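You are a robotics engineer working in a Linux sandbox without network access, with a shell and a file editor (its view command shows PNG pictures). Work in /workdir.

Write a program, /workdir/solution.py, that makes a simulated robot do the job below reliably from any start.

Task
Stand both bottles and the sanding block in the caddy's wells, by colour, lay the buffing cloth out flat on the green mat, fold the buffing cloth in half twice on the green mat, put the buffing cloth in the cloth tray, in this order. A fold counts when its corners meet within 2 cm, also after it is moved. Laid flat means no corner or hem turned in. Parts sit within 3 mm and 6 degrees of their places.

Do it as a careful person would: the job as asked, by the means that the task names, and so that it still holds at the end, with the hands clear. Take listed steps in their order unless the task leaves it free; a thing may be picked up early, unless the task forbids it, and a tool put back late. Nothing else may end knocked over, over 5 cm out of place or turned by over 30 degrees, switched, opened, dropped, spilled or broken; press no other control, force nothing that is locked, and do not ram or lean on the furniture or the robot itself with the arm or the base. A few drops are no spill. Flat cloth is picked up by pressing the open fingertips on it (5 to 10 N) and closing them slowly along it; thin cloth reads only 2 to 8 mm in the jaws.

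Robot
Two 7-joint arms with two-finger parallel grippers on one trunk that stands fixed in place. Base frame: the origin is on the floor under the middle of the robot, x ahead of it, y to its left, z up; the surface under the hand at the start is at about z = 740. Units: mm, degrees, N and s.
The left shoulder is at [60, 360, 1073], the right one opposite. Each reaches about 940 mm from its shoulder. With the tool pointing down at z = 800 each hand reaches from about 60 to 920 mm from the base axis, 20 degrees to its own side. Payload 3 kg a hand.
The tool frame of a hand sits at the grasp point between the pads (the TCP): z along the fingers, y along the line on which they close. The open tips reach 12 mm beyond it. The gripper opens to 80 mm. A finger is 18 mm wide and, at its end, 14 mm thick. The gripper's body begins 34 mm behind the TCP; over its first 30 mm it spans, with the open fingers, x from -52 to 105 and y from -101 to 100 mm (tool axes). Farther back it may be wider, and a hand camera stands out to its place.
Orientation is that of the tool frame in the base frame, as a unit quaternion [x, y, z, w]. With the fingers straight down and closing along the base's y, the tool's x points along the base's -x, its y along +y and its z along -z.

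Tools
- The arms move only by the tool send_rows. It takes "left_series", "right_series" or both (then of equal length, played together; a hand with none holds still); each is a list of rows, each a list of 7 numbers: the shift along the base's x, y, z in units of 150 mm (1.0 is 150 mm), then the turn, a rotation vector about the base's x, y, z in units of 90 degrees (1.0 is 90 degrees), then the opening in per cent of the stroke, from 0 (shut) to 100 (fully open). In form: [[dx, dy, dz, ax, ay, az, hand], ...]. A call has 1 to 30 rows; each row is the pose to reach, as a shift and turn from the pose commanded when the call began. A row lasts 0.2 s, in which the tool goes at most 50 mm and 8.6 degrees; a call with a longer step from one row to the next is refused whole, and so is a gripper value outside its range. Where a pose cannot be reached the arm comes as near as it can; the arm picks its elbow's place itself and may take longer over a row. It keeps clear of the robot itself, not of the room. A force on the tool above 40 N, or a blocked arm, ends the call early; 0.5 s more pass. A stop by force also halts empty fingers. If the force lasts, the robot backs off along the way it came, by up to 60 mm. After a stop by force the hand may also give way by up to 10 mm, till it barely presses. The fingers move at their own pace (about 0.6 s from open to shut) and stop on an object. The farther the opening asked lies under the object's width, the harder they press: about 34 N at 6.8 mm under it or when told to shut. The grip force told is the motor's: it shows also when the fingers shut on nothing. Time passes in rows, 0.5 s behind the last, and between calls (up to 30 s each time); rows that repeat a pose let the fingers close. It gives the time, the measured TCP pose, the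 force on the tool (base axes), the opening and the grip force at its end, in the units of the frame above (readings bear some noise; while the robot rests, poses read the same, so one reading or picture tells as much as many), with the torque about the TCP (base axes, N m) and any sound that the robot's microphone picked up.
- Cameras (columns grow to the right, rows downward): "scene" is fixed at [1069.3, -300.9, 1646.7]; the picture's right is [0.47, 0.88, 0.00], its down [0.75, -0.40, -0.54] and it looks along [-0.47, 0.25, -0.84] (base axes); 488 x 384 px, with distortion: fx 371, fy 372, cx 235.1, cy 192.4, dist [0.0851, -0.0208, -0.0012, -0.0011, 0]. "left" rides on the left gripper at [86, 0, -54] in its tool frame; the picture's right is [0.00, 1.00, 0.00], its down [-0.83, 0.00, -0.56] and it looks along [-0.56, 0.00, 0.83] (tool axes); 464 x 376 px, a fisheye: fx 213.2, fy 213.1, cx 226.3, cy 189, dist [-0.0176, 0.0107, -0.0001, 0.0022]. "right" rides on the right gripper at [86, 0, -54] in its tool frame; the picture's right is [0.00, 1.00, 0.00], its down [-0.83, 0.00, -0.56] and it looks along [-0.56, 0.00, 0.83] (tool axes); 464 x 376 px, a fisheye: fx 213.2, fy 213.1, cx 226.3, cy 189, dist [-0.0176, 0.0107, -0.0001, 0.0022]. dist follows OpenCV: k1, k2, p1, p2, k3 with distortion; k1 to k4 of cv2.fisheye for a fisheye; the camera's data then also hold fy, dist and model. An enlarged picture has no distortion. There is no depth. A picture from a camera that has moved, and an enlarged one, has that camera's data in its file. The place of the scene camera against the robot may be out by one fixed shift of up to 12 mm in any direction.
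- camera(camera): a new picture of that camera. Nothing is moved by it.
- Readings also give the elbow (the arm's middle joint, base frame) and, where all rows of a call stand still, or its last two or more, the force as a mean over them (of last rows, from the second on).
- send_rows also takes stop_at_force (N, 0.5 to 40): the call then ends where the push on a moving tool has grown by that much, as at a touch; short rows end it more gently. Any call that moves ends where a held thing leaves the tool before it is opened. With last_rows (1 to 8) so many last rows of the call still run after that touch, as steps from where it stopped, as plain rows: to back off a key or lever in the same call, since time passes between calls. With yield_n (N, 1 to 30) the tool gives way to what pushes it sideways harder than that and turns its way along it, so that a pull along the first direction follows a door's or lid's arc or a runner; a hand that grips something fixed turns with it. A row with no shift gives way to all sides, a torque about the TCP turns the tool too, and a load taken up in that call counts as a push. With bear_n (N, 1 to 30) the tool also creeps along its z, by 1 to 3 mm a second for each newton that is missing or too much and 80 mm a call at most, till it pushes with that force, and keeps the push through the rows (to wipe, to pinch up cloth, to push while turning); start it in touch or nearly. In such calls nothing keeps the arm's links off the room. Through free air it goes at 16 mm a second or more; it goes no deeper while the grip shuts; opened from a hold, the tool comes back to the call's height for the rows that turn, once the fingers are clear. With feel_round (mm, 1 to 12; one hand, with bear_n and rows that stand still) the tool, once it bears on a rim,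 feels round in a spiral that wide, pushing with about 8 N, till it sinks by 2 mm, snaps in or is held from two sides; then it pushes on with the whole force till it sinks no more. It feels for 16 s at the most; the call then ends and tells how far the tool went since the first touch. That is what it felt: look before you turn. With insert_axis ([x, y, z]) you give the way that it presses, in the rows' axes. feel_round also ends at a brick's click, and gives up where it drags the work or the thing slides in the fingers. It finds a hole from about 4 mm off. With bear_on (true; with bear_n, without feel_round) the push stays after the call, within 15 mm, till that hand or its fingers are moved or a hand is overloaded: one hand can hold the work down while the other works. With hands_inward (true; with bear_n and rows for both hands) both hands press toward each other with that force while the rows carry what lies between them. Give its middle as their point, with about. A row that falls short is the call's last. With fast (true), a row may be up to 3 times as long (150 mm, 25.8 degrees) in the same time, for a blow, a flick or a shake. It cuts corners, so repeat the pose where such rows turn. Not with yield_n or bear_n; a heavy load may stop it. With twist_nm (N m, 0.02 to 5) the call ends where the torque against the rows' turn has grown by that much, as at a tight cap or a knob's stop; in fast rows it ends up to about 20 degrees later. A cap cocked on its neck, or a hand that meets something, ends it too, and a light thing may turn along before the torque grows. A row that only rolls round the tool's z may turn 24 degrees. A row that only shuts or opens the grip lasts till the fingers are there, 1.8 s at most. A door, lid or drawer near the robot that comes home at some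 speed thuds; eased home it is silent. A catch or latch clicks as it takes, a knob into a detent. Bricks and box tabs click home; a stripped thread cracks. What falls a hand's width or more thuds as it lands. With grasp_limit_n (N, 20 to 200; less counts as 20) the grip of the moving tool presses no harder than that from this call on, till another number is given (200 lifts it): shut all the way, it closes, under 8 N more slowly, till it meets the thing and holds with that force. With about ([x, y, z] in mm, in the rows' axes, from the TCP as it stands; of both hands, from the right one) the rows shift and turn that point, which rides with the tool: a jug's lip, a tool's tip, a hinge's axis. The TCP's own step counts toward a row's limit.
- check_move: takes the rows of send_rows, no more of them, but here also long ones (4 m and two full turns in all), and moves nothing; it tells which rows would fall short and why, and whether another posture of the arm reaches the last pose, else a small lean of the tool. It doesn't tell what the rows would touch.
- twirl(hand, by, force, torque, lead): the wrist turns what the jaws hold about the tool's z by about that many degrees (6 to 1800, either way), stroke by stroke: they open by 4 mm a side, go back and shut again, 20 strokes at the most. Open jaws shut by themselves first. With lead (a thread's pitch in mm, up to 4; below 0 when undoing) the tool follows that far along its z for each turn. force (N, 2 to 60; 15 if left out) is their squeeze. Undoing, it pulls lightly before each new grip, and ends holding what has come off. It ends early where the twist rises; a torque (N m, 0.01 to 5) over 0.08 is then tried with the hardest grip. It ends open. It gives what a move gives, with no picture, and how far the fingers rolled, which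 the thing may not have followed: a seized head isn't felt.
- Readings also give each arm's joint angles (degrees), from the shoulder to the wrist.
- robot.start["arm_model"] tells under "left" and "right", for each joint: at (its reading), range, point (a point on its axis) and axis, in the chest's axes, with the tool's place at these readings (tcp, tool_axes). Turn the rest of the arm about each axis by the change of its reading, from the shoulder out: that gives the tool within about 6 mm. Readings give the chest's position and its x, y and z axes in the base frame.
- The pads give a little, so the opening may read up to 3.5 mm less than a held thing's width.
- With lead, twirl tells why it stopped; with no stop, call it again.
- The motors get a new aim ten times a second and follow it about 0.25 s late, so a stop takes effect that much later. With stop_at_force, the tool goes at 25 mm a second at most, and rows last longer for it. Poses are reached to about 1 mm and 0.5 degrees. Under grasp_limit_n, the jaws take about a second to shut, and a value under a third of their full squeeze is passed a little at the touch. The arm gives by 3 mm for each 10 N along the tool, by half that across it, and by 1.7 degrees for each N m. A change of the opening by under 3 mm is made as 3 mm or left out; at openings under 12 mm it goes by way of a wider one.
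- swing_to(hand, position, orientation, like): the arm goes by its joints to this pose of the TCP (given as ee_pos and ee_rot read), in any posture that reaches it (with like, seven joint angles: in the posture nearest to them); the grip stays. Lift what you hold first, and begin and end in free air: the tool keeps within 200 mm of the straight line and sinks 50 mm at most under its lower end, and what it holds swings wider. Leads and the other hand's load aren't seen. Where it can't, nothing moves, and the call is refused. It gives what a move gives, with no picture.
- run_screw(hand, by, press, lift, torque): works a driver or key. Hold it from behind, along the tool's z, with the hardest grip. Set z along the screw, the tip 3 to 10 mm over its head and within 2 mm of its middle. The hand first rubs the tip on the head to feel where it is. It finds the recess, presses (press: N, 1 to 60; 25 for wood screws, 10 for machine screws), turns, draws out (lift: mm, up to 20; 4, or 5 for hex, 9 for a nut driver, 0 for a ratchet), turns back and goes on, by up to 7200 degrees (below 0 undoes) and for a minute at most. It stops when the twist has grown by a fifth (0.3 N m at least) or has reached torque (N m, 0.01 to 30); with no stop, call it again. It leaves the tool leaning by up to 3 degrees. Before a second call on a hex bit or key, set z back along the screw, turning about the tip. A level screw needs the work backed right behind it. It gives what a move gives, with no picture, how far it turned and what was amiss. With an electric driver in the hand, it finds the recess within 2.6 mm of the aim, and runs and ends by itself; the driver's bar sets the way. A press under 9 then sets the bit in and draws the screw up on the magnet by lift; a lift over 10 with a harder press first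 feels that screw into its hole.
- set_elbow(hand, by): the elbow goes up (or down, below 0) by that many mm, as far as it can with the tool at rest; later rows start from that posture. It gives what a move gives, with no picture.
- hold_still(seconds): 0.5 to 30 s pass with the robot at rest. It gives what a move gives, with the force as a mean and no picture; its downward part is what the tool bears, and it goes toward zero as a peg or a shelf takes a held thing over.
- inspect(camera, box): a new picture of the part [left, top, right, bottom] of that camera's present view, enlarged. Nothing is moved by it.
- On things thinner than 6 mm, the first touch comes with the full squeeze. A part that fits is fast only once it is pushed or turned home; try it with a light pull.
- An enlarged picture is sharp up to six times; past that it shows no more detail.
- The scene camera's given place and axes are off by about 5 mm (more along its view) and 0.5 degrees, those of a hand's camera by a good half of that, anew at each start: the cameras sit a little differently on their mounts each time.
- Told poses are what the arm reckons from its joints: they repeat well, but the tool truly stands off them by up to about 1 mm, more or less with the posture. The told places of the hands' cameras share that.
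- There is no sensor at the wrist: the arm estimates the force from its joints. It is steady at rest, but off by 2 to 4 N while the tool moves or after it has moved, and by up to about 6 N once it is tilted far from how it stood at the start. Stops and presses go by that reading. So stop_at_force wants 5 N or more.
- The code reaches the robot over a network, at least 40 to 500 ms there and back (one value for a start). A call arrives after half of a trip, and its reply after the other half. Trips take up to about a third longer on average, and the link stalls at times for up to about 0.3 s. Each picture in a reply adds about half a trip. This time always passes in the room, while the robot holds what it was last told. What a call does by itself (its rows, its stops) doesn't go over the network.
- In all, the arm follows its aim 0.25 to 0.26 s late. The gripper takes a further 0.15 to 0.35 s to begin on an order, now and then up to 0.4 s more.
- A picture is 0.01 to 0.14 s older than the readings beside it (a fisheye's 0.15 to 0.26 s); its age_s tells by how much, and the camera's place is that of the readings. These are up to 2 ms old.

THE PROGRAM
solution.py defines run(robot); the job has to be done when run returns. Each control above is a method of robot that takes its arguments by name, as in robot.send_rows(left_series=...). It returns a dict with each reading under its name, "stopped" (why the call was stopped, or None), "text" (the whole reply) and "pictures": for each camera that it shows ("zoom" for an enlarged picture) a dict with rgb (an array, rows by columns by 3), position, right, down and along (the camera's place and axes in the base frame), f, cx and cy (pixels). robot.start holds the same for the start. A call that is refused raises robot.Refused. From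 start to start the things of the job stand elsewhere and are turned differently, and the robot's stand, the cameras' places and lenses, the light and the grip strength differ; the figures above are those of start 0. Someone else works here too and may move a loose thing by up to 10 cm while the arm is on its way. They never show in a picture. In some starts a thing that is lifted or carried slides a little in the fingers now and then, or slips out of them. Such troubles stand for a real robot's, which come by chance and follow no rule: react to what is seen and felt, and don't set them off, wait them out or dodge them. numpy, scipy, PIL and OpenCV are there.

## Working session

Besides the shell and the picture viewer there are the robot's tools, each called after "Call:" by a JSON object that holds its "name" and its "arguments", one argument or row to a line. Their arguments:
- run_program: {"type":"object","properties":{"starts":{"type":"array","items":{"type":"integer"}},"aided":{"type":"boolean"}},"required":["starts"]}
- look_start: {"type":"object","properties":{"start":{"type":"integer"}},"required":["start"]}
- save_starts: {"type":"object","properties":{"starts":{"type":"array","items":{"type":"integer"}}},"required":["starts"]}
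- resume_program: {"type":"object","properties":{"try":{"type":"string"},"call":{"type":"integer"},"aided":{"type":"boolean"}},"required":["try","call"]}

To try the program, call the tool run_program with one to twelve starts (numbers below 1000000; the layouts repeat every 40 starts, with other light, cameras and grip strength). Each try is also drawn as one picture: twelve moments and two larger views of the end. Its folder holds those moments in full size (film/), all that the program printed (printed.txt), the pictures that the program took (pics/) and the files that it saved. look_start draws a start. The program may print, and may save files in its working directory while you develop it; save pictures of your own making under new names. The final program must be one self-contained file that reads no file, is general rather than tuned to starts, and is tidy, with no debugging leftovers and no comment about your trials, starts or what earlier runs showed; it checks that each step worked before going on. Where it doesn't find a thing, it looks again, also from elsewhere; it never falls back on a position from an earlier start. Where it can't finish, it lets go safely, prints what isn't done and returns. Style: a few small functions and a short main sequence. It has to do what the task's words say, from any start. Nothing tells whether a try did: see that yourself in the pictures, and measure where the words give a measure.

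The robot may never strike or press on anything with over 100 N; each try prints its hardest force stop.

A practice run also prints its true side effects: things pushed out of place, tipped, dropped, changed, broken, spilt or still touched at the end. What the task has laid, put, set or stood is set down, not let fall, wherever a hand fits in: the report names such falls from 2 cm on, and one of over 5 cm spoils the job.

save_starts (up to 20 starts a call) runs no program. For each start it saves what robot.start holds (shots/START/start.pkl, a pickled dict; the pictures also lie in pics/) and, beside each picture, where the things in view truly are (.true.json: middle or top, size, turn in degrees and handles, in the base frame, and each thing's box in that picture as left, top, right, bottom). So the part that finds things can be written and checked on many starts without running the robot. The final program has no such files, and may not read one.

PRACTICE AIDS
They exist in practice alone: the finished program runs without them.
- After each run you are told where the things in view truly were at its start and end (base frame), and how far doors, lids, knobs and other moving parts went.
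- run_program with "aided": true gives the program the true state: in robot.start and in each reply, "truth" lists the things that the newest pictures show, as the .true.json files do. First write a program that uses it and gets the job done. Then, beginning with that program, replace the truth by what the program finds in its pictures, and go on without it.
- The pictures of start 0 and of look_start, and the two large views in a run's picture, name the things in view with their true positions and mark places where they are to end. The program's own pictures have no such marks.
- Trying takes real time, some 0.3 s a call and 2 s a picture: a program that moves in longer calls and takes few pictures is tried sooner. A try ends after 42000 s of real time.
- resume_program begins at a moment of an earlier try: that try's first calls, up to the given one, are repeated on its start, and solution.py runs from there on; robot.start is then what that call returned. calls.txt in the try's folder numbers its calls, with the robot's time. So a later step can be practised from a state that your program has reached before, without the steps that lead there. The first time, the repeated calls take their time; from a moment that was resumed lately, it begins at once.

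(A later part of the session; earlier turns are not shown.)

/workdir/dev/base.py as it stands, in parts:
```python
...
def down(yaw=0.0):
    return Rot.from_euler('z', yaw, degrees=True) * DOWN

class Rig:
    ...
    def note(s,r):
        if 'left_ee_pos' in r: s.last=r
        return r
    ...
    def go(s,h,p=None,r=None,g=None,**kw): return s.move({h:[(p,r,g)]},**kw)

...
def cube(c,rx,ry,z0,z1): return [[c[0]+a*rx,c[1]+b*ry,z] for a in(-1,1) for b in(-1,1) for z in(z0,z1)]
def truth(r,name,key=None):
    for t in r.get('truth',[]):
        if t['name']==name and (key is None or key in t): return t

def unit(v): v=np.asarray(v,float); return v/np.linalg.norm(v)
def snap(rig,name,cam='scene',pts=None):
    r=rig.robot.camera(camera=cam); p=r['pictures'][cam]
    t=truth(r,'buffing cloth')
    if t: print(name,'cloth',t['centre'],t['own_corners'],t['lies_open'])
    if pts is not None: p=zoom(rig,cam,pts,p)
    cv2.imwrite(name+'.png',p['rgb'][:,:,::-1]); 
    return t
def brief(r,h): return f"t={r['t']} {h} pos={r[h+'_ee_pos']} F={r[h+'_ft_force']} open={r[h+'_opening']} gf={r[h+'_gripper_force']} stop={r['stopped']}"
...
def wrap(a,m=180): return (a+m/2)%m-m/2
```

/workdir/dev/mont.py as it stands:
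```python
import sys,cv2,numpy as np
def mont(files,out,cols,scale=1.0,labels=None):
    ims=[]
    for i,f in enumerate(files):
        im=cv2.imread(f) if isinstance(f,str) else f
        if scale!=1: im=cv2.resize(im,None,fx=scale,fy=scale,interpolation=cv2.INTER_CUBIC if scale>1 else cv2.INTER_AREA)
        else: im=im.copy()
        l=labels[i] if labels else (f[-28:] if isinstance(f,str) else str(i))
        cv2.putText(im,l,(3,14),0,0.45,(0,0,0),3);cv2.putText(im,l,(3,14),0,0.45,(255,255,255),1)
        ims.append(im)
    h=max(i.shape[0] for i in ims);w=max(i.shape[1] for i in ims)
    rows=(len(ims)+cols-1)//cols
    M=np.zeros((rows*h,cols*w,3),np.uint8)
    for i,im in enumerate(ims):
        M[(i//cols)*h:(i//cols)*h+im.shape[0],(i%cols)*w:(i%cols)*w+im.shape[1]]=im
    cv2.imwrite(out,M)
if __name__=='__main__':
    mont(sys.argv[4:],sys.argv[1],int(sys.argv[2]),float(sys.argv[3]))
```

View /workdir/dev/m1.png

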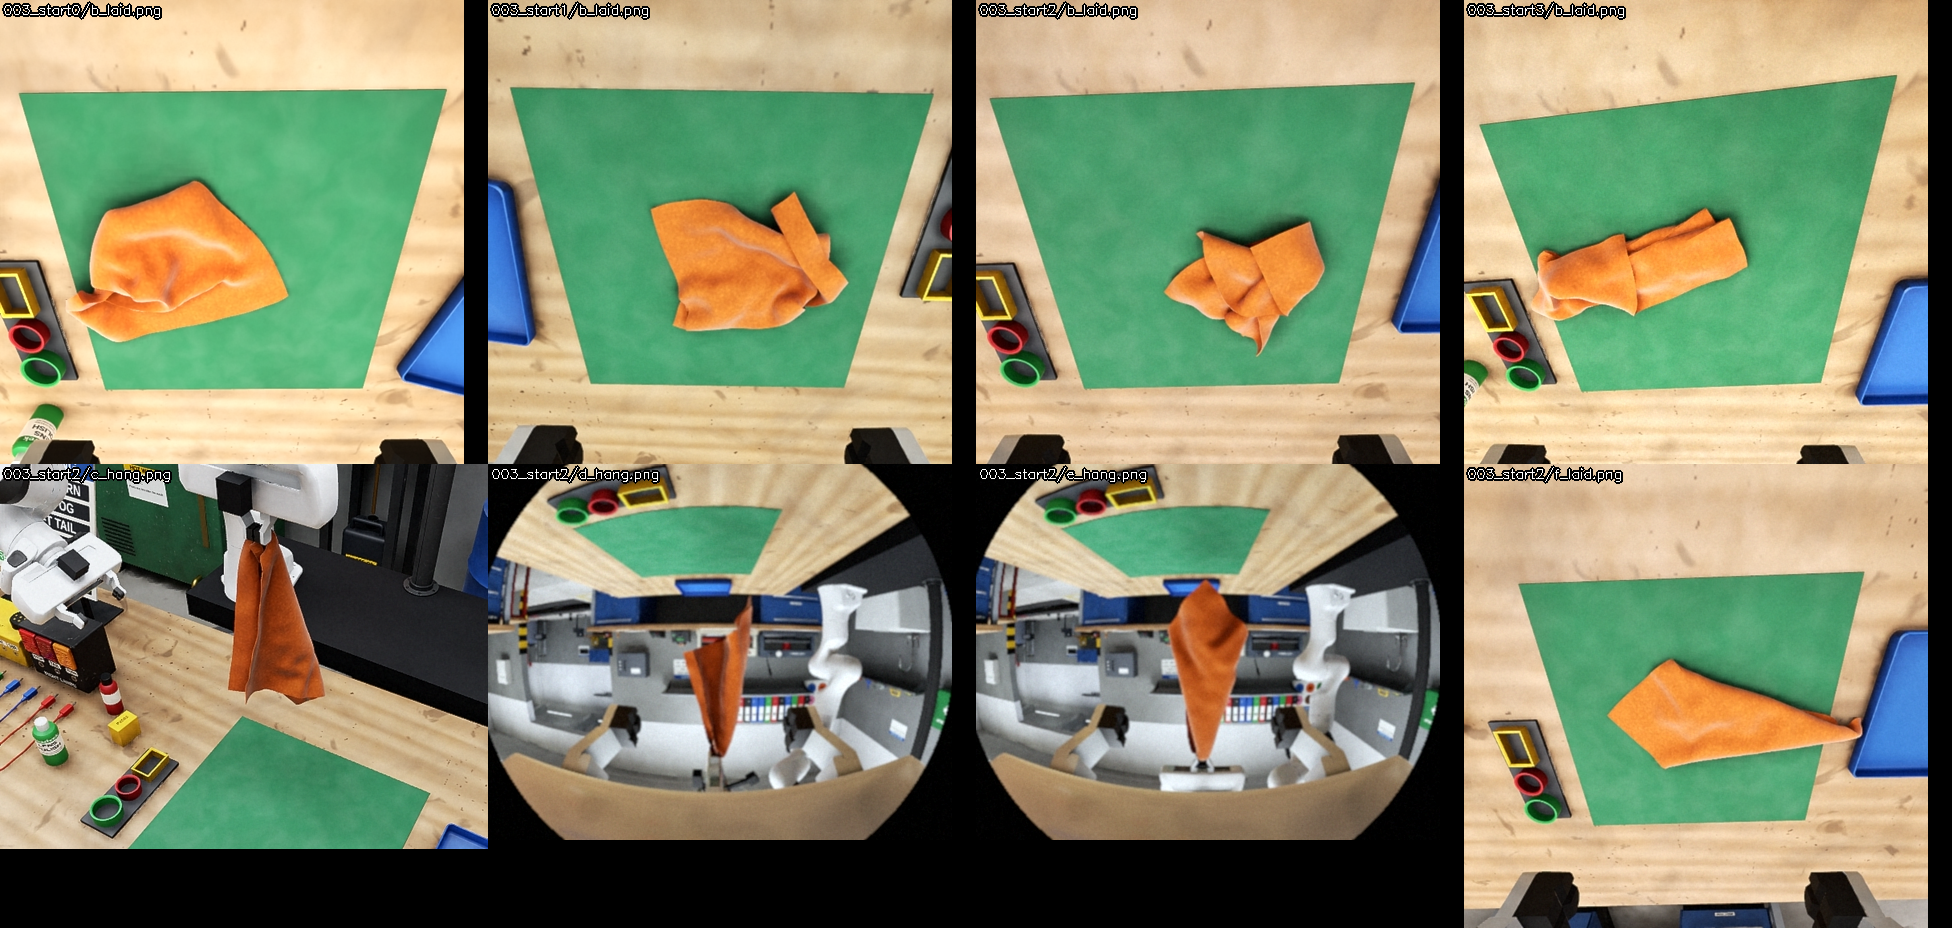

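```bash
cd /workdir; cat runs/003_start0/calls.txt | head -14; cat > dev/e3.py <<'E'
import time
def corners(rig):
    r=rig.robot.camera(camera='scene'); return np.array(truth(r,'buffing cloth')['own_corners'])
def run(robot):
    rig=Rig(robot); h='right'
    K=corners(rig); 
    d=unit(np.array([595,-111])-K[1,:2]); a=np.degrees(np.arctan2(d[1],d[0]))
    for i,(ins,w,dy,press,n) in enumerate([(45,50,0,7,8),(45,40,90,7,8),(35,40,0,7,8),(35,30,90,7,8),(35,30,0,7,8),(20,50,90,7,8)]):
        k=K[1]; xy=k[:2]+d*ins
        rig.go(h,[*xy,790],down(wrap(a+dy)),w/0.8)
        r=rig.go(h,[*xy,757],step=20)
        g=w/0.8
        r=rig.note(robot.send_rows(right_series=[[0,0,0,0,0,0,g]]*4,bear_n=press)); print(brief(r,h))
        rows=[[0,0,0,0,0,0,float(x)] for x in np.linspace(g,0,n+1)[1:]]
        r=rig.note(robot.send_rows(right_series=rows,bear_n=press)); rig.grip[h]=0; print(brief(r,h))
        if r['stopped']: r=rig.go(h,g=0,hold=1)
        r=rig.go(h,[*xy,790],step=20); K=corners(rig); print('TRIAL',ins,w,dy,press,n,'open',r[h+'_opening'],K[1])
        snap(rig,f'p{i}',h,cube(xy,45,45,742,800))
        rig.go(h,[*xy,758],step=20); rig.go(h,g=g); rig.go(h,[*xy,790]); K=corners(rig); print('after',K[1])
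E
cat dev/base.py dev/e3.py > solution.py
```

```text
1 2.8 s send_rows
2 4.2 s send_rows
3 7.2 s send_rows
4 10.0 s send_rows
5 10.1 s camera
6 10.3 s inspect
7 14.3 s send_rows
8 15.7 s send_rows
9 18.2 s send_rows
10 18.3 s camera
11 18.5 s inspect
12 21.7 s send_rows
13 23.0 s send_rows
14 26.2 s send_rows
```

Call:
{"name": "resume_program", "arguments": {
  "try": "003_start0",
  "call": 11,
  "aided": true
}}

```text
start 0: the program ran to its end; ended at 113 s after 74 calls; force stops 0; side effects: none; picture: runs/004_start0/film.png
truly, at the start (base frame, mm): polish bottle middle [852.0, -316.0, 790.0], turned -155.0 degrees; sealant bottle middle [525.0, -319.0, 786.0], turned 58.0 degrees; sanding block middle [676.0, -437.0, 763.0], turned -91.0 degrees; buffing cloth middle [568.0, 45.0, 763.0], its own corners [[608.0, -19.0, 743.0], [663.0, 52.0, 767.0], [519.0, 28.0, 743.0], [504.0, -41.0, 753.0]], 22% lying open; green mat top [609.0, -15.0, 742.0], turned 90.0 degrees; cloth tray top [691.0, 353.0, 744.0], turned 73.0 degrees; polishing caddy middle [680.0, -285.0, 754.0], turned -180.0 degrees; red plug middle [583.0, -530.0, 746.0], turned 90.0 degrees; right lamp cluster middle [485.0, -601.0, 804.0], turned 90.0 degrees; red plug middle [583.0, -580.0, 746.0], turned 90.0 degrees; red test lead middle [702.0, -555.0, 742.0]; cloth tray middle [691.0, 353.0, 752.0], turned 73.0 degrees; blue plug middle [583.0, -630.0, 746.0], turned 90.0 degrees; blue plug middle [583.0, -680.0, 746.0], turned 90.0 degrees
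truly, at the end (base frame, mm): polish bottle middle [852.0, -316.0, 790.0], turned -155.0 degrees; sealant bottle middle [525.0, -319.0, 786.0], turned 58.0 degrees; sanding block middle [676.0, -437.0, 763.0], turned -91.0 degrees; buffing cloth middle [592.0, -105.0, 757.0], its own corners [[661.0, -172.0, 746.0], [614.0, 61.0, 743.0], [569.0, -73.0, 747.0], [575.0, -86.0, 748.0]], 43% lying open; green mat top [609.0, -15.0, 742.0], turned 90.0 degrees; cloth tray top [691.0, 353.0, 744.0], turned 73.0 degrees; cloth tray middle [691.0, 353.0, 752.0], turned 73.0 degrees; polishing caddy middle [680.0, -285.0, 754.0], turned -180.0 degrees
t=24.3 right pos=[624.2, 11.1, 755.8] F=[-3.7, -3.1, 7.8] open=50.2 gf=0.0 stop=None
t=26.8 right pos=[624.3, 12.1, 755.9] F=[-1.2, -0.8, 8.5] open=2.3 gf=34.1 stop=None
TRIAL 45 50 0 7 8 open 2.3 [636.  51. 770.]
p0 cloth [596.0, -109.0, 762.0] [[662.0, -173.0, 749.0], [636.0, 51.0, 770.0], [569.0, -70.0, 745.0], [576.0, -85.0, 746.0]] 0.36
after [634.  52. 743.]
t=39.0 right pos=[623.8, 8.1, 755.7] F=[-2.5, -2.1, 7.3] open=39.0 gf=0.1 stop=None
t=41.4 right pos=[624.3, 9.1, 756.1] F=[0.1, -0.7, 1.4] open=12.7 gf=0.4 stop=stopped in row 5 (right hand): the held thing left the tool; the commanded pose is now the measured one
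TRIAL 45 40 90 7 8 open 2.5 [619.  30. 754.]
p1 cloth [593.0, -109.0, 762.0] [[662.0, -172.0, 747.0], [619.0, 30.0, 754.0], [568.0, -71.0, 748.0], [576.0, -86.0, 748.0]] 0.4
after [620.  32. 743.]
t=54.4 right pos=[612.6, -1.7, 755.9] F=[0.8, 0.2, 4.4] open=39.0 gf=0.1 stop=None
t=58.8 right pos=[612.5, -1.1, 756.0] F=[0.4, -1.8, 6.6] open=0.0 gf=26.7 stop=None
TRIAL 35 40 0 7 8 open 0.0 [630.  47. 743.]
p2 cloth [594.0, -110.0, 757.0] [[662.0, -172.0, 748.0], [630.0, 47.0, 743.0], [570.0, -75.0, 745.0], [575.0, -86.0, 748.0]] 0.41
after [629.  48. 743.]
t=69.8 right pos=[620.8, 14.2, 755.8] F=[-2.2, -2.1, 7.0] open=30.0 gf=0.1 stop=None
t=77.5 right pos=[621.7, 15.9, 756.2] F=[0.8, 2.2, 6.0] open=2.5 gf=12.9 stop=None
TRIAL 35 30 90 7 8 open 2.5 [618.  38. 758.]
p3 cloth [593.0, -109.0, 760.0] [[662.0, -172.0, 748.0], [618.0, 38.0, 758.0], [570.0, -74.0, 746.0], [575.0, -86.0, 748.0]] 0.41
after [624.  53. 743.]
t=88.9 right pos=[616.9, 19.9, 755.9] F=[0.8, -1.0, 5.6] open=29.8 gf=0.1 stop=None
t=93.3 right pos=[617.1, 20.2, 755.9] F=[0.9, -0.6, 5.4] open=0.0 gf=26.7 stop=None
stopped: stopped in row 2 (right hand): the held thing left the tool; the commanded pose is now the measured one
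TRIAL 35 30 0 7 8 open 0.0 [624.  58. 743.]
p4 cloth [593.0, -109.0, 757.0] [[662.0, -172.0, 748.0], [624.0, 58.0, 743.0], [570.0, -75.0, 745.0], [575.0, -86.0, 748.0]] 0.42
after [622.  59. 743.]
t=104.9 right pos=[617.7, 39.9, 755.4] F=[-1.0, -0.1, 7.7] open=51.1 gf=0.3 stop=None
t=107.8 right pos=[617.9, 38.7, 755.6] F=[-2.3, -3.6, 6.0] open=2.3 gf=33.5 stop=None
TRIAL 20 50 90 7 8 open 2.1 [616.  41. 784.]
p5 cloth [593.0, -104.0, 760.0] [[661.0, -172.0, 746.0], [616.0, 41.0, 784.0], [570.0, -74.0, 743.0], [575.0, -85.0, 747.0]] 0.42
after [614.  61. 743.]
```

```bash
cd /workdir/runs; python3 ../dev/mont.py ../dev/m1.png 3 1 004_start0/p?.png
```

```text
(no output)
```

View /workdir/dev/m1.png

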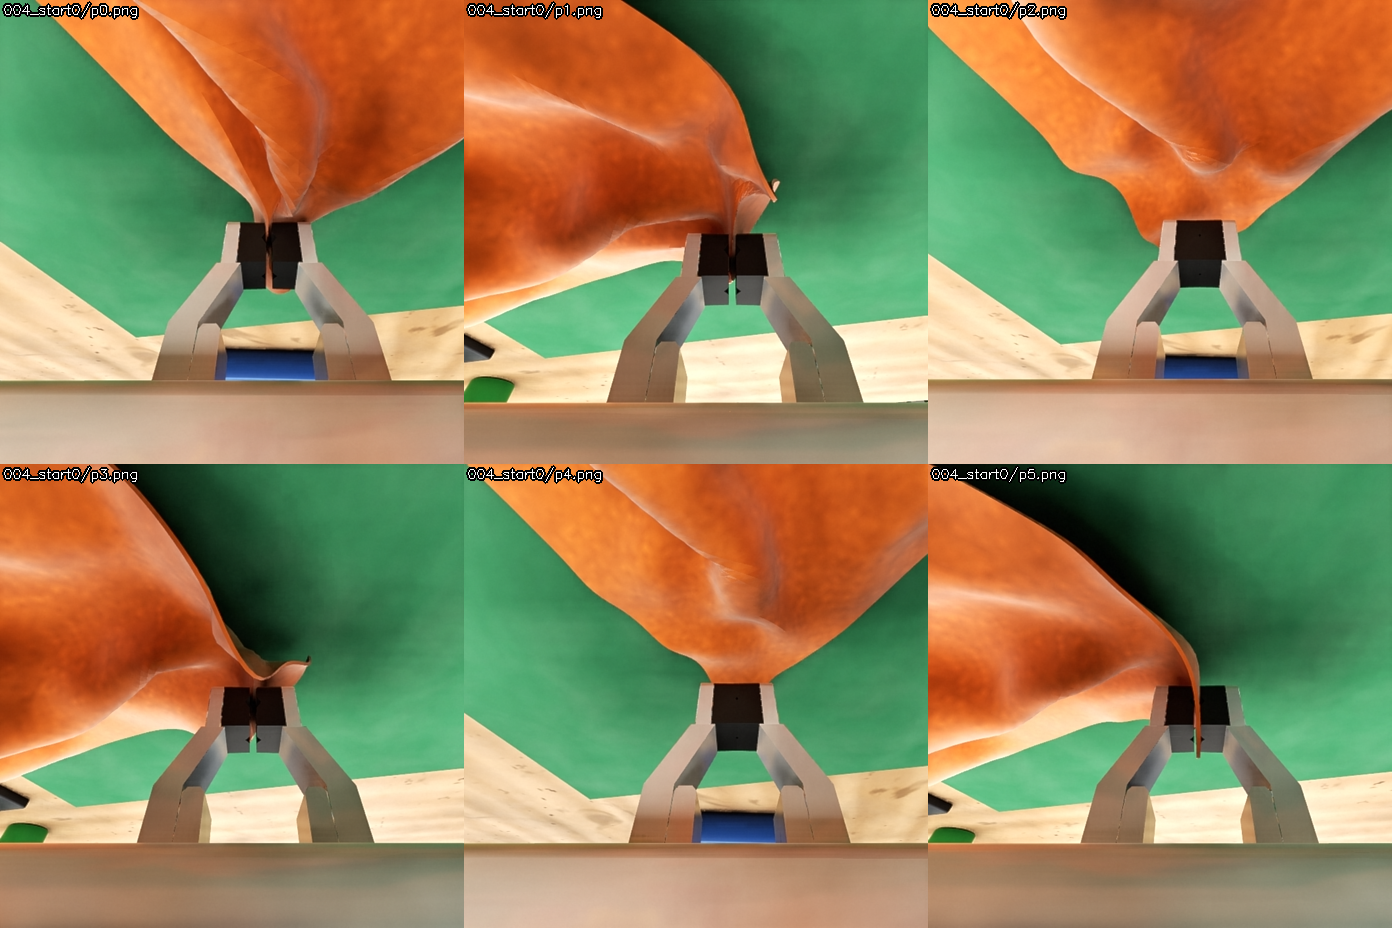

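```bash
cd /workdir; cat > dev/tab2.py <<'E'
import json,pickle,sys,numpy as np,glob
for s in range(20):
    d=pickle.load(open(f'shots/{s}/start.pkl','rb'))
    T={}
    for c in ['scene','left','right']:
        for t in json.load(open(f'shots/{s}/pics/000_{c}.true.json'))['things']:
            T.setdefault(t['name']+('_top' if 'top' in t else ''),t)
    m=T['green mat_top'];a=np.radians(m['yaw']-90);R=np.array([[np.cos(a),np.sin(a)],[-np.sin(a),np.cos(a)]])
    o=[]
    for n in ['wiring chart','right lamp cluster','polishing caddy','cloth tray','polish bottle','sealant bottle','sanding block']:
        t=T.get(n)
        if t: o.append(f"{n[:7]} {(R@(np.array(t['centre'][:2])-m['top'][:2])).round().astype(int).tolist()}"+(f" {t['size']} {t['foot_top_z']}" if s in(2,3) and n[0] in 'wr' else '')+(f" {int((t['yaw']-m['yaw']+180)%360-180)}" if n[:7] in('polishi','cloth t') else ''))
    print(s,'base',(R@(-np.array(m['top'][:2]))).round(),' | '.join(o))
E
python3 dev/tab2.py
```

```text
0 base [-609.   15.] right l [-124, -586] | polishi [71, -270] 90 | cloth t [82, 368] -17 | polish  [243, -301] | sealant [-84, -304] | sanding [67, -422]
1 base [676.  40.] cloth t [22, 344] -9 | polish  [207, -322] | sealant [-37, -351] | sanding [53, -345]
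2 base [-636.  -53.] right l [-129, -585] [150.0, 98.0, 128.0] [740.0, 868.0] | polishi [68, -271] 90 | cloth t [-21, 354] -1 | polish  [71, -448] | sealant [-82, -434] | sanding [-35, -366]
3 base [-648.   52.] wiring  [-285, -792] [420.0, 130.0, 380.0] [740.0, 1120.0] | right l [-122, -585] [150.0, 98.0, 128.0] [740.0, 868.0] | cloth t [116, 363] -1 | polish  [134, -367] | sealant [-143, -346] | sanding [-42, -362]
4 base [694.  32.] polishi [69, -271] 90 | cloth t [74, 365] -9 | polish  [215, -274] | sealant [2, -350] | sanding [-115, -351]
5 base [-681.  -98.] right l [-127, -585] | polishi [69, -271] 90 | cloth t [64, 338] -6 | polish  [107, -427] | sealant [-125, -352] | sanding [0, -387]
6 base [783. -47.] polishi [71, -270] 90 | polish  [302, -281] | sealant [-63, -270] | sanding [248, -400]
7 base [-708.    8.] wiring  [-291, -790] | right l [-127, -585] | cloth t [34, 372] -20 | polish  [153, -464] | sealant [-71, -376] | sanding [-92, -302]
8 base [739.  -1.] polishi [68, -270] 90 | polish  [310, -235] | sealant [-81, -350] | sanding [98, -348]
9 base [703.   6.] cloth t [54, 349] 3 | polish  [210, -320] | sealant [-98, -361] | sanding [112, -381]
10 base [-621. -129.] right l [-131, -585] | polishi [67, -271] 90 | cloth t [51, 325] -2 | polish  [120, -448] | sealant [-98, -326] | sanding [-87, -431]
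11 base [-692. -175.] wiring  [-289, -791] | right l [-126, -586] | cloth t [48, 375] 25 | polish  [255, -425] | sealant [-220, -254] | sanding [171, -376]
12 base [680. -22.] polishi [71, -271] 90 | cloth t [42, 345] -3 | polish  [232, -396] | sealant [70, -361] | sanding [0, -413]
13 base [-636.  -56.] right l [-124, -585] | polishi [71, -270] 90 | cloth t [162, 324] -5 | polish  [159, -405] | sealant [-103, -301] | sanding [77, -404]
14 base [-674. -275.] right l [-121, -586] | polishi [72, -269] 90 | polish  [217, -335] | sealant [-2, -377] | sanding [81, -462]
15 base [-721.   69.] right l [-128, -585] | polishi [69, -270] 90 | cloth t [6, 359] 16 | polish  [189, -369] | sealant [-160, -366] | sanding [-69, -282]
16 base [746. -36.] polish  [95, -360] | sealant [-121, -431] | sanding [-50, -431]
17 base [697. -72.] right l [-121, -586] | polishi [72, -270] 90 | cloth t [23, 344] -12 | polish  [304, -337] | sealant [-37, -360] | sanding [23, -435]
18 base [-652.   46.] right l [-130, -584] | polishi [69, -270] 90 | cloth t [16, 355] 1 | polish  [250, -319] | sealant [-24, -438] | sanding [50, -402]
19 base [-613.  -30.] right l [-127, -585] | polishi [70, -270] 90 | cloth t [50, 372] -7 | polish  [175, -353] | sealant [-35, -437] | sanding [61, -343]
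```

```bash
cd /workdir; cat > dev/base.py <<'E'
import numpy as np, cv2, pickle, json, time
from scipy.spatial.transform import Rotation as Rot

HANDS = ('left', 'right')
SIDE = {'left': 1, 'right': -1}
OTHER = {'left': 'right', 'right': 'left'}
DOWN = Rot.from_quat([0, 1, 0, 0])
def unit(v): v=np.asarray(v,float); return v/(np.linalg.norm(v)+1e-9)
def wrap(a,m=360): return (a+m/2)%m-m/2
def heading(v): return float(np.degrees(np.arctan2(v[1],v[0])))
def way(a): return np.array([np.cos(np.radians(a)),np.sin(np.radians(a))])
def tool_rot(yaw,lean=(0,0)):
    """lean: xy vector, degrees, the way that the fingers point"""
    return Rot.from_rotvec([lean[1],-lean[0],0],degrees=True)*Rot.from_euler('z',yaw,degrees=True)*DOWN
def pose(p,yaw=0,lean=(0,0),gap=80): return np.array([*p,yaw,*lean,gap],float)

class Rig:
    def __init__(s, robot):
        s.robot = robot; s.last = robot.start
        s.gap = {h: 0.0 if robot.start[h+'_gripper_force']>5 else float(min(80,robot.start[h+'_opening'])) for h in HANDS}
    def pos(s,h): return np.array(s.last[h+'_ee_pos'],float)
    def rot(s,h): return Rot.from_quat(s.last[h+'_ee_rot'])
    def pose(s,h):
        R=s.rot(h); z=R.apply([0,0,1]); lean=unit(z[:2])*np.degrees(np.arccos(np.clip(-z[2],-1,1)))
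        yaw=(tool_rot(0,lean).inv()*R).as_rotvec(degrees=True)[2]*-1
        mid=s.mid_yaw(h,s.pos(h))
        return pose(s.pos(h),mid+wrap(yaw-mid),lean,s.gap[h])
    def mid_yaw(s,h,p): return -45*SIDE[h]+heading(np.array(p[:2])-[60,360*SIDE[h]])
    def yaw_near(s,h,p,yaw,m=180):
        mid=s.mid_yaw(h,p); return mid+wrap(yaw-mid,m)
    def note(s,r):
        if 'left_ee_pos' in r: s.last=r
        return r
    def at(s,h,p=None,yaw=None,lean=None,gap=None,z=None,base=None):
        q=s.pose(h) if base is None else base.copy()
        if p is not None: q[:len(p)]=p
        if z is not None: q[2]=z
        if yaw is not None: q[3]=yaw
        if lean is not None: q[4:6]=lean
        if gap is not None: q[6]=gap
        return q
    def move(s, goals, step=40.0, turn=7.5, hold=0, **kw):
        n_way=max(len(v) for v in goals.values())
        cur={h:s.pose(h) for h in goals}; path={h:[] for h in goals}
        for i in range(n_way):
            tg={h:ws[min(i,len(ws)-1)] for h,ws in goals.items()}
            n=int(np.ceil(max(max(np.linalg.norm((tg[h]-cur[h])[:3])/step,np.linalg.norm((tg[h]-cur[h])[3:6])/turn,np.linalg.norm((tg[h]-cur[h])[3:6]*[1,0,0])/turn+np.linalg.norm((tg[h]-cur[h])[4:6])/turn*0.6,0.01) for h in goals)))
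            for h in goals:
                path[h]+=[cur[h]+(tg[h]-cur[h])*k/n for k in range(1,n+1)]
                cur[h]=tg[h]
        for h in goals: path[h]+= [path[h][-1]]*hold
        N=len(next(iter(path.values())))
        ref={h:(s.pos(h),s.rot(h)) for h in goals}
        for a in range(0,N,30):
            args={}
            for h in goals:
                part=[(q[:3],tool_rot(q[3],q[4:6]),q[6]) for q in path[h][a:a+30]]
                args[h+'_series']=[[*map(float,(p-ref[h][0])/150),*map(float,(r*ref[h][1].inv()).as_rotvec()/(np.pi/2)),float(np.clip(g/0.8,0,100))] for p,r,g in part]
                ref[h]=part[-1][:2]; s.gap[h]=part[-1][2]
            r=s.note(s.robot.send_rows(**args,**kw))
            if r['stopped']: print('stopped:',r['stopped']); break
        for h in goals:
            e=np.linalg.norm(s.pos(h)-cur[h][:3])
            if e>8: print('off target',h,cur[h].round(),s.pose(h).round())
        return r
    def go(s,h,p=None,yaw=None,lean=None,gap=None,z=None,**kw): return s.move({h:[s.at(h,p,yaw,lean,gap,z)]},**kw)

def project(cam,P):
    P=np.atleast_2d(np.asarray(P,float))-cam['position']
    x,y,z=P@cam['right'],P@cam['down'],P@cam['along']
    d=cam.get('dist'); 
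    if d is not None and cam.get('model')=='fisheye':
        r=np.hypot(x,y)+1e-9;t=np.arctan2(r,z);t2=t*t
        k=t*(1+t2*(d[0]+t2*(d[1]+t2*(d[2]+t2*d[3]))))/r
        a,b=x*k,y*k
    else:
        a,b=x/z,y/z
        if d is not None:
            r2=a*a+b*b;k=1+r2*(d[0]+r2*(d[1]+r2*d[4]))
            a,b=a*k+2*d[2]*a*b+d[3]*(r2+2*a*a),b*k+d[2]*(r2+2*b*b)+2*d[3]*a*b
    return np.stack([cam['f']*a+cam['cx'],cam.get('fy',cam['f'])*b+cam['cy']],1)
def zoom(rig,camname,pts,cam):
    uv=project(cam,pts);H,W=cam['rgb'].shape[:2]
    box=[max(0,int(uv[:,0].min())),max(0,int(uv[:,1].min())),min(W,int(uv[:,0].max())+1),min(H,int(uv[:,1].max())+1)]
    r=rig.robot.inspect(camera=camname,box=box)
    return r['pictures']['zoom']
def cube(c,rx,ry,z0,z1): return [[c[0]+a*rx,c[1]+b*ry,z] for a in(-1,1) for b in(-1,1) for z in(z0,z1)]
def truth(r,name,key=None):
    for t in r.get('truth',[]):
        if t['name']==name and (key is None or key in t): return t
def snap(rig,name,cam='scene',pts=None):
    r=rig.robot.camera(camera=cam); p=r['pictures'][cam]
    t=truth(r,'buffing cloth')
    if t: print(name,'cloth',np.array(t['own_corners']).astype(int).tolist(),t['lies_open'])
    if pts is not None: p=zoom(rig,cam,pts,p)
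    cv2.imwrite(name+'.png',p['rgb'][:,:,::-1]); pickle.dump((p,t),open(name+'.pkl','wb'))
    return t
def corners(rig):
    r=rig.robot.camera(camera='scene'); return np.array(truth(r,'buffing cloth')['own_corners'])
def brief(r,h): return f"t={r['t']} {h} pos={r[h+'_ee_pos']} F={r[h+'_ft_force']} open={r[h+'_opening']} gf={r[h+'_gripper_force']} stop={r['stopped']}"
def pinch(rig,spots,width=50,press=7,n=8):
    """spots {h:(xy,yaw)}"""
    rig.move({h:[pose([*xy,830],yaw,gap=width)] for h,(xy,yaw) in spots.items()})
    rig.move({h:[pose([*xy,757],yaw,gap=width)] for h,(xy,yaw) in spots.items()},step=25)
    g=width/0.8
    for h in spots:
        rig.note(rig.robot.send_rows(**{h+'_series':[[0,0,0,0,0,0,g]]*3},bear_n=press))
    rows=[[0,0,0,0,0,0,float(x)] for x in np.linspace(g,0,n+1)[1:]]
    r=rig.note(rig.robot.send_rows(**{h+'_series':rows for h in spots}))
    for h in spots: rig.gap[h]=0
    if r['stopped']: r=rig.move({h:[rig.at(h,gap=0)] for h in spots},hold=1)
    print('pinch',[(h,r[h+'_opening'],r[h+'_ee_pos'][2],r[h+'_ft_force'][2]) for h in spots])
    return all(r[h+'_opening']>0.8 for h in spots)
def park(rig,h): return pose([430,300*SIDE[h],1190],0)
def rise(rig):
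    rig.move({h:[rig.at(h,z=1190),park(rig,h)] for h in HANDS},step=48)
E
cat > dev/e4.py <<'E'
def top(rig,h,c,name):
    rig.move({h:[rig.at(h,z=900,gap=80),pose([c[0]-40,c[1],1080],0,(-20,0))]},step=48)
    return snap(rig,name,h,cube(c,230,200,742,742))
def run(robot):
    rig=Rig(robot); s=robot.start; T0=time.time()
    cl=truth(s,'buffing cloth'); c=np.array(cl['centre']); m=np.array(truth(s,'green mat')['top'])
    h='left' if m[1]>0 else 'right'; o=OTHER[h]; sg=SIDE[h]
    rise(rig)
    rig.move({h:[pose([c[0],c[1],860],0,gap=30),pose([c[0],c[1],775],0,gap=30)]}); rig.go(h,gap=0,hold=1)
    far=np.array([m[0]+120,m[1]])
    rig.go(h,[*far,1080],hold=2)
    K=corners(rig); L=1080-K[:,2].min(); print('L',L)
    rig.move({h:[rig.at(h,[*far,742+L]),rig.at(h,[far[0]-L*1.1,far[1],780])]},step=30)
    rig.go(h,gap=40); p=rig.pos(h)
    t=top(rig,h,far-[130,0],'b_laid')
    for i,rel in enumerate([0,90,180]):
        K=np.array(t['own_corners']); j=np.argmax(np.linalg.norm(K[:,:2]-p[:2],axis=1)); k=K[j]
        d=unit(np.array(t['centre'][:2])-k[:2]); xy=k[:2]+d*20
        ok=pinch(rig,{h:(xy,rig.yaw_near(h,xy,heading(d)+90))})
        if not ok: t=top(rig,h,far-[170,0],f'l{i}'); continue
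        yaw0=rig.pose(h)[3]
        rig.move({h:[rig.at(h,[xy[0]-60,xy[1],1000]),rig.at(h,[*far,1170])]},hold=6)
        snap(rig,f'h{i}',pts=cube(far,130,130,760,1170))
        K=corners(rig); P=rig.pos(h); print('hang rel',(K-P).round().tolist(),'held',j,'yaw',yaw0)
        side=(K[(j+1)%4]+K[(j+3)%4])/2-K[(j+2)%4]
        yaw=rig.yaw_near(h,far,yaw0+180+rel-heading(side),360)   # rel=0: open side toward the way of the drag
        rig.go(h,yaw=yaw,hold=4)
        L=P[2]-K[:,2].min()
        rig.move({h:[rig.at(h,[*far,742+L]),rig.at(h,[far[0]-L*1.0,far[1],775])]},step=30)
        rig.go(h,gap=40); p=rig.pos(h)
        t=top(rig,h,far-[170,0],f'l{i}')
    print('real',time.time()-T0)
E
cat dev/base.py dev/e4.py > solution.py
```

```text
(no output)
```

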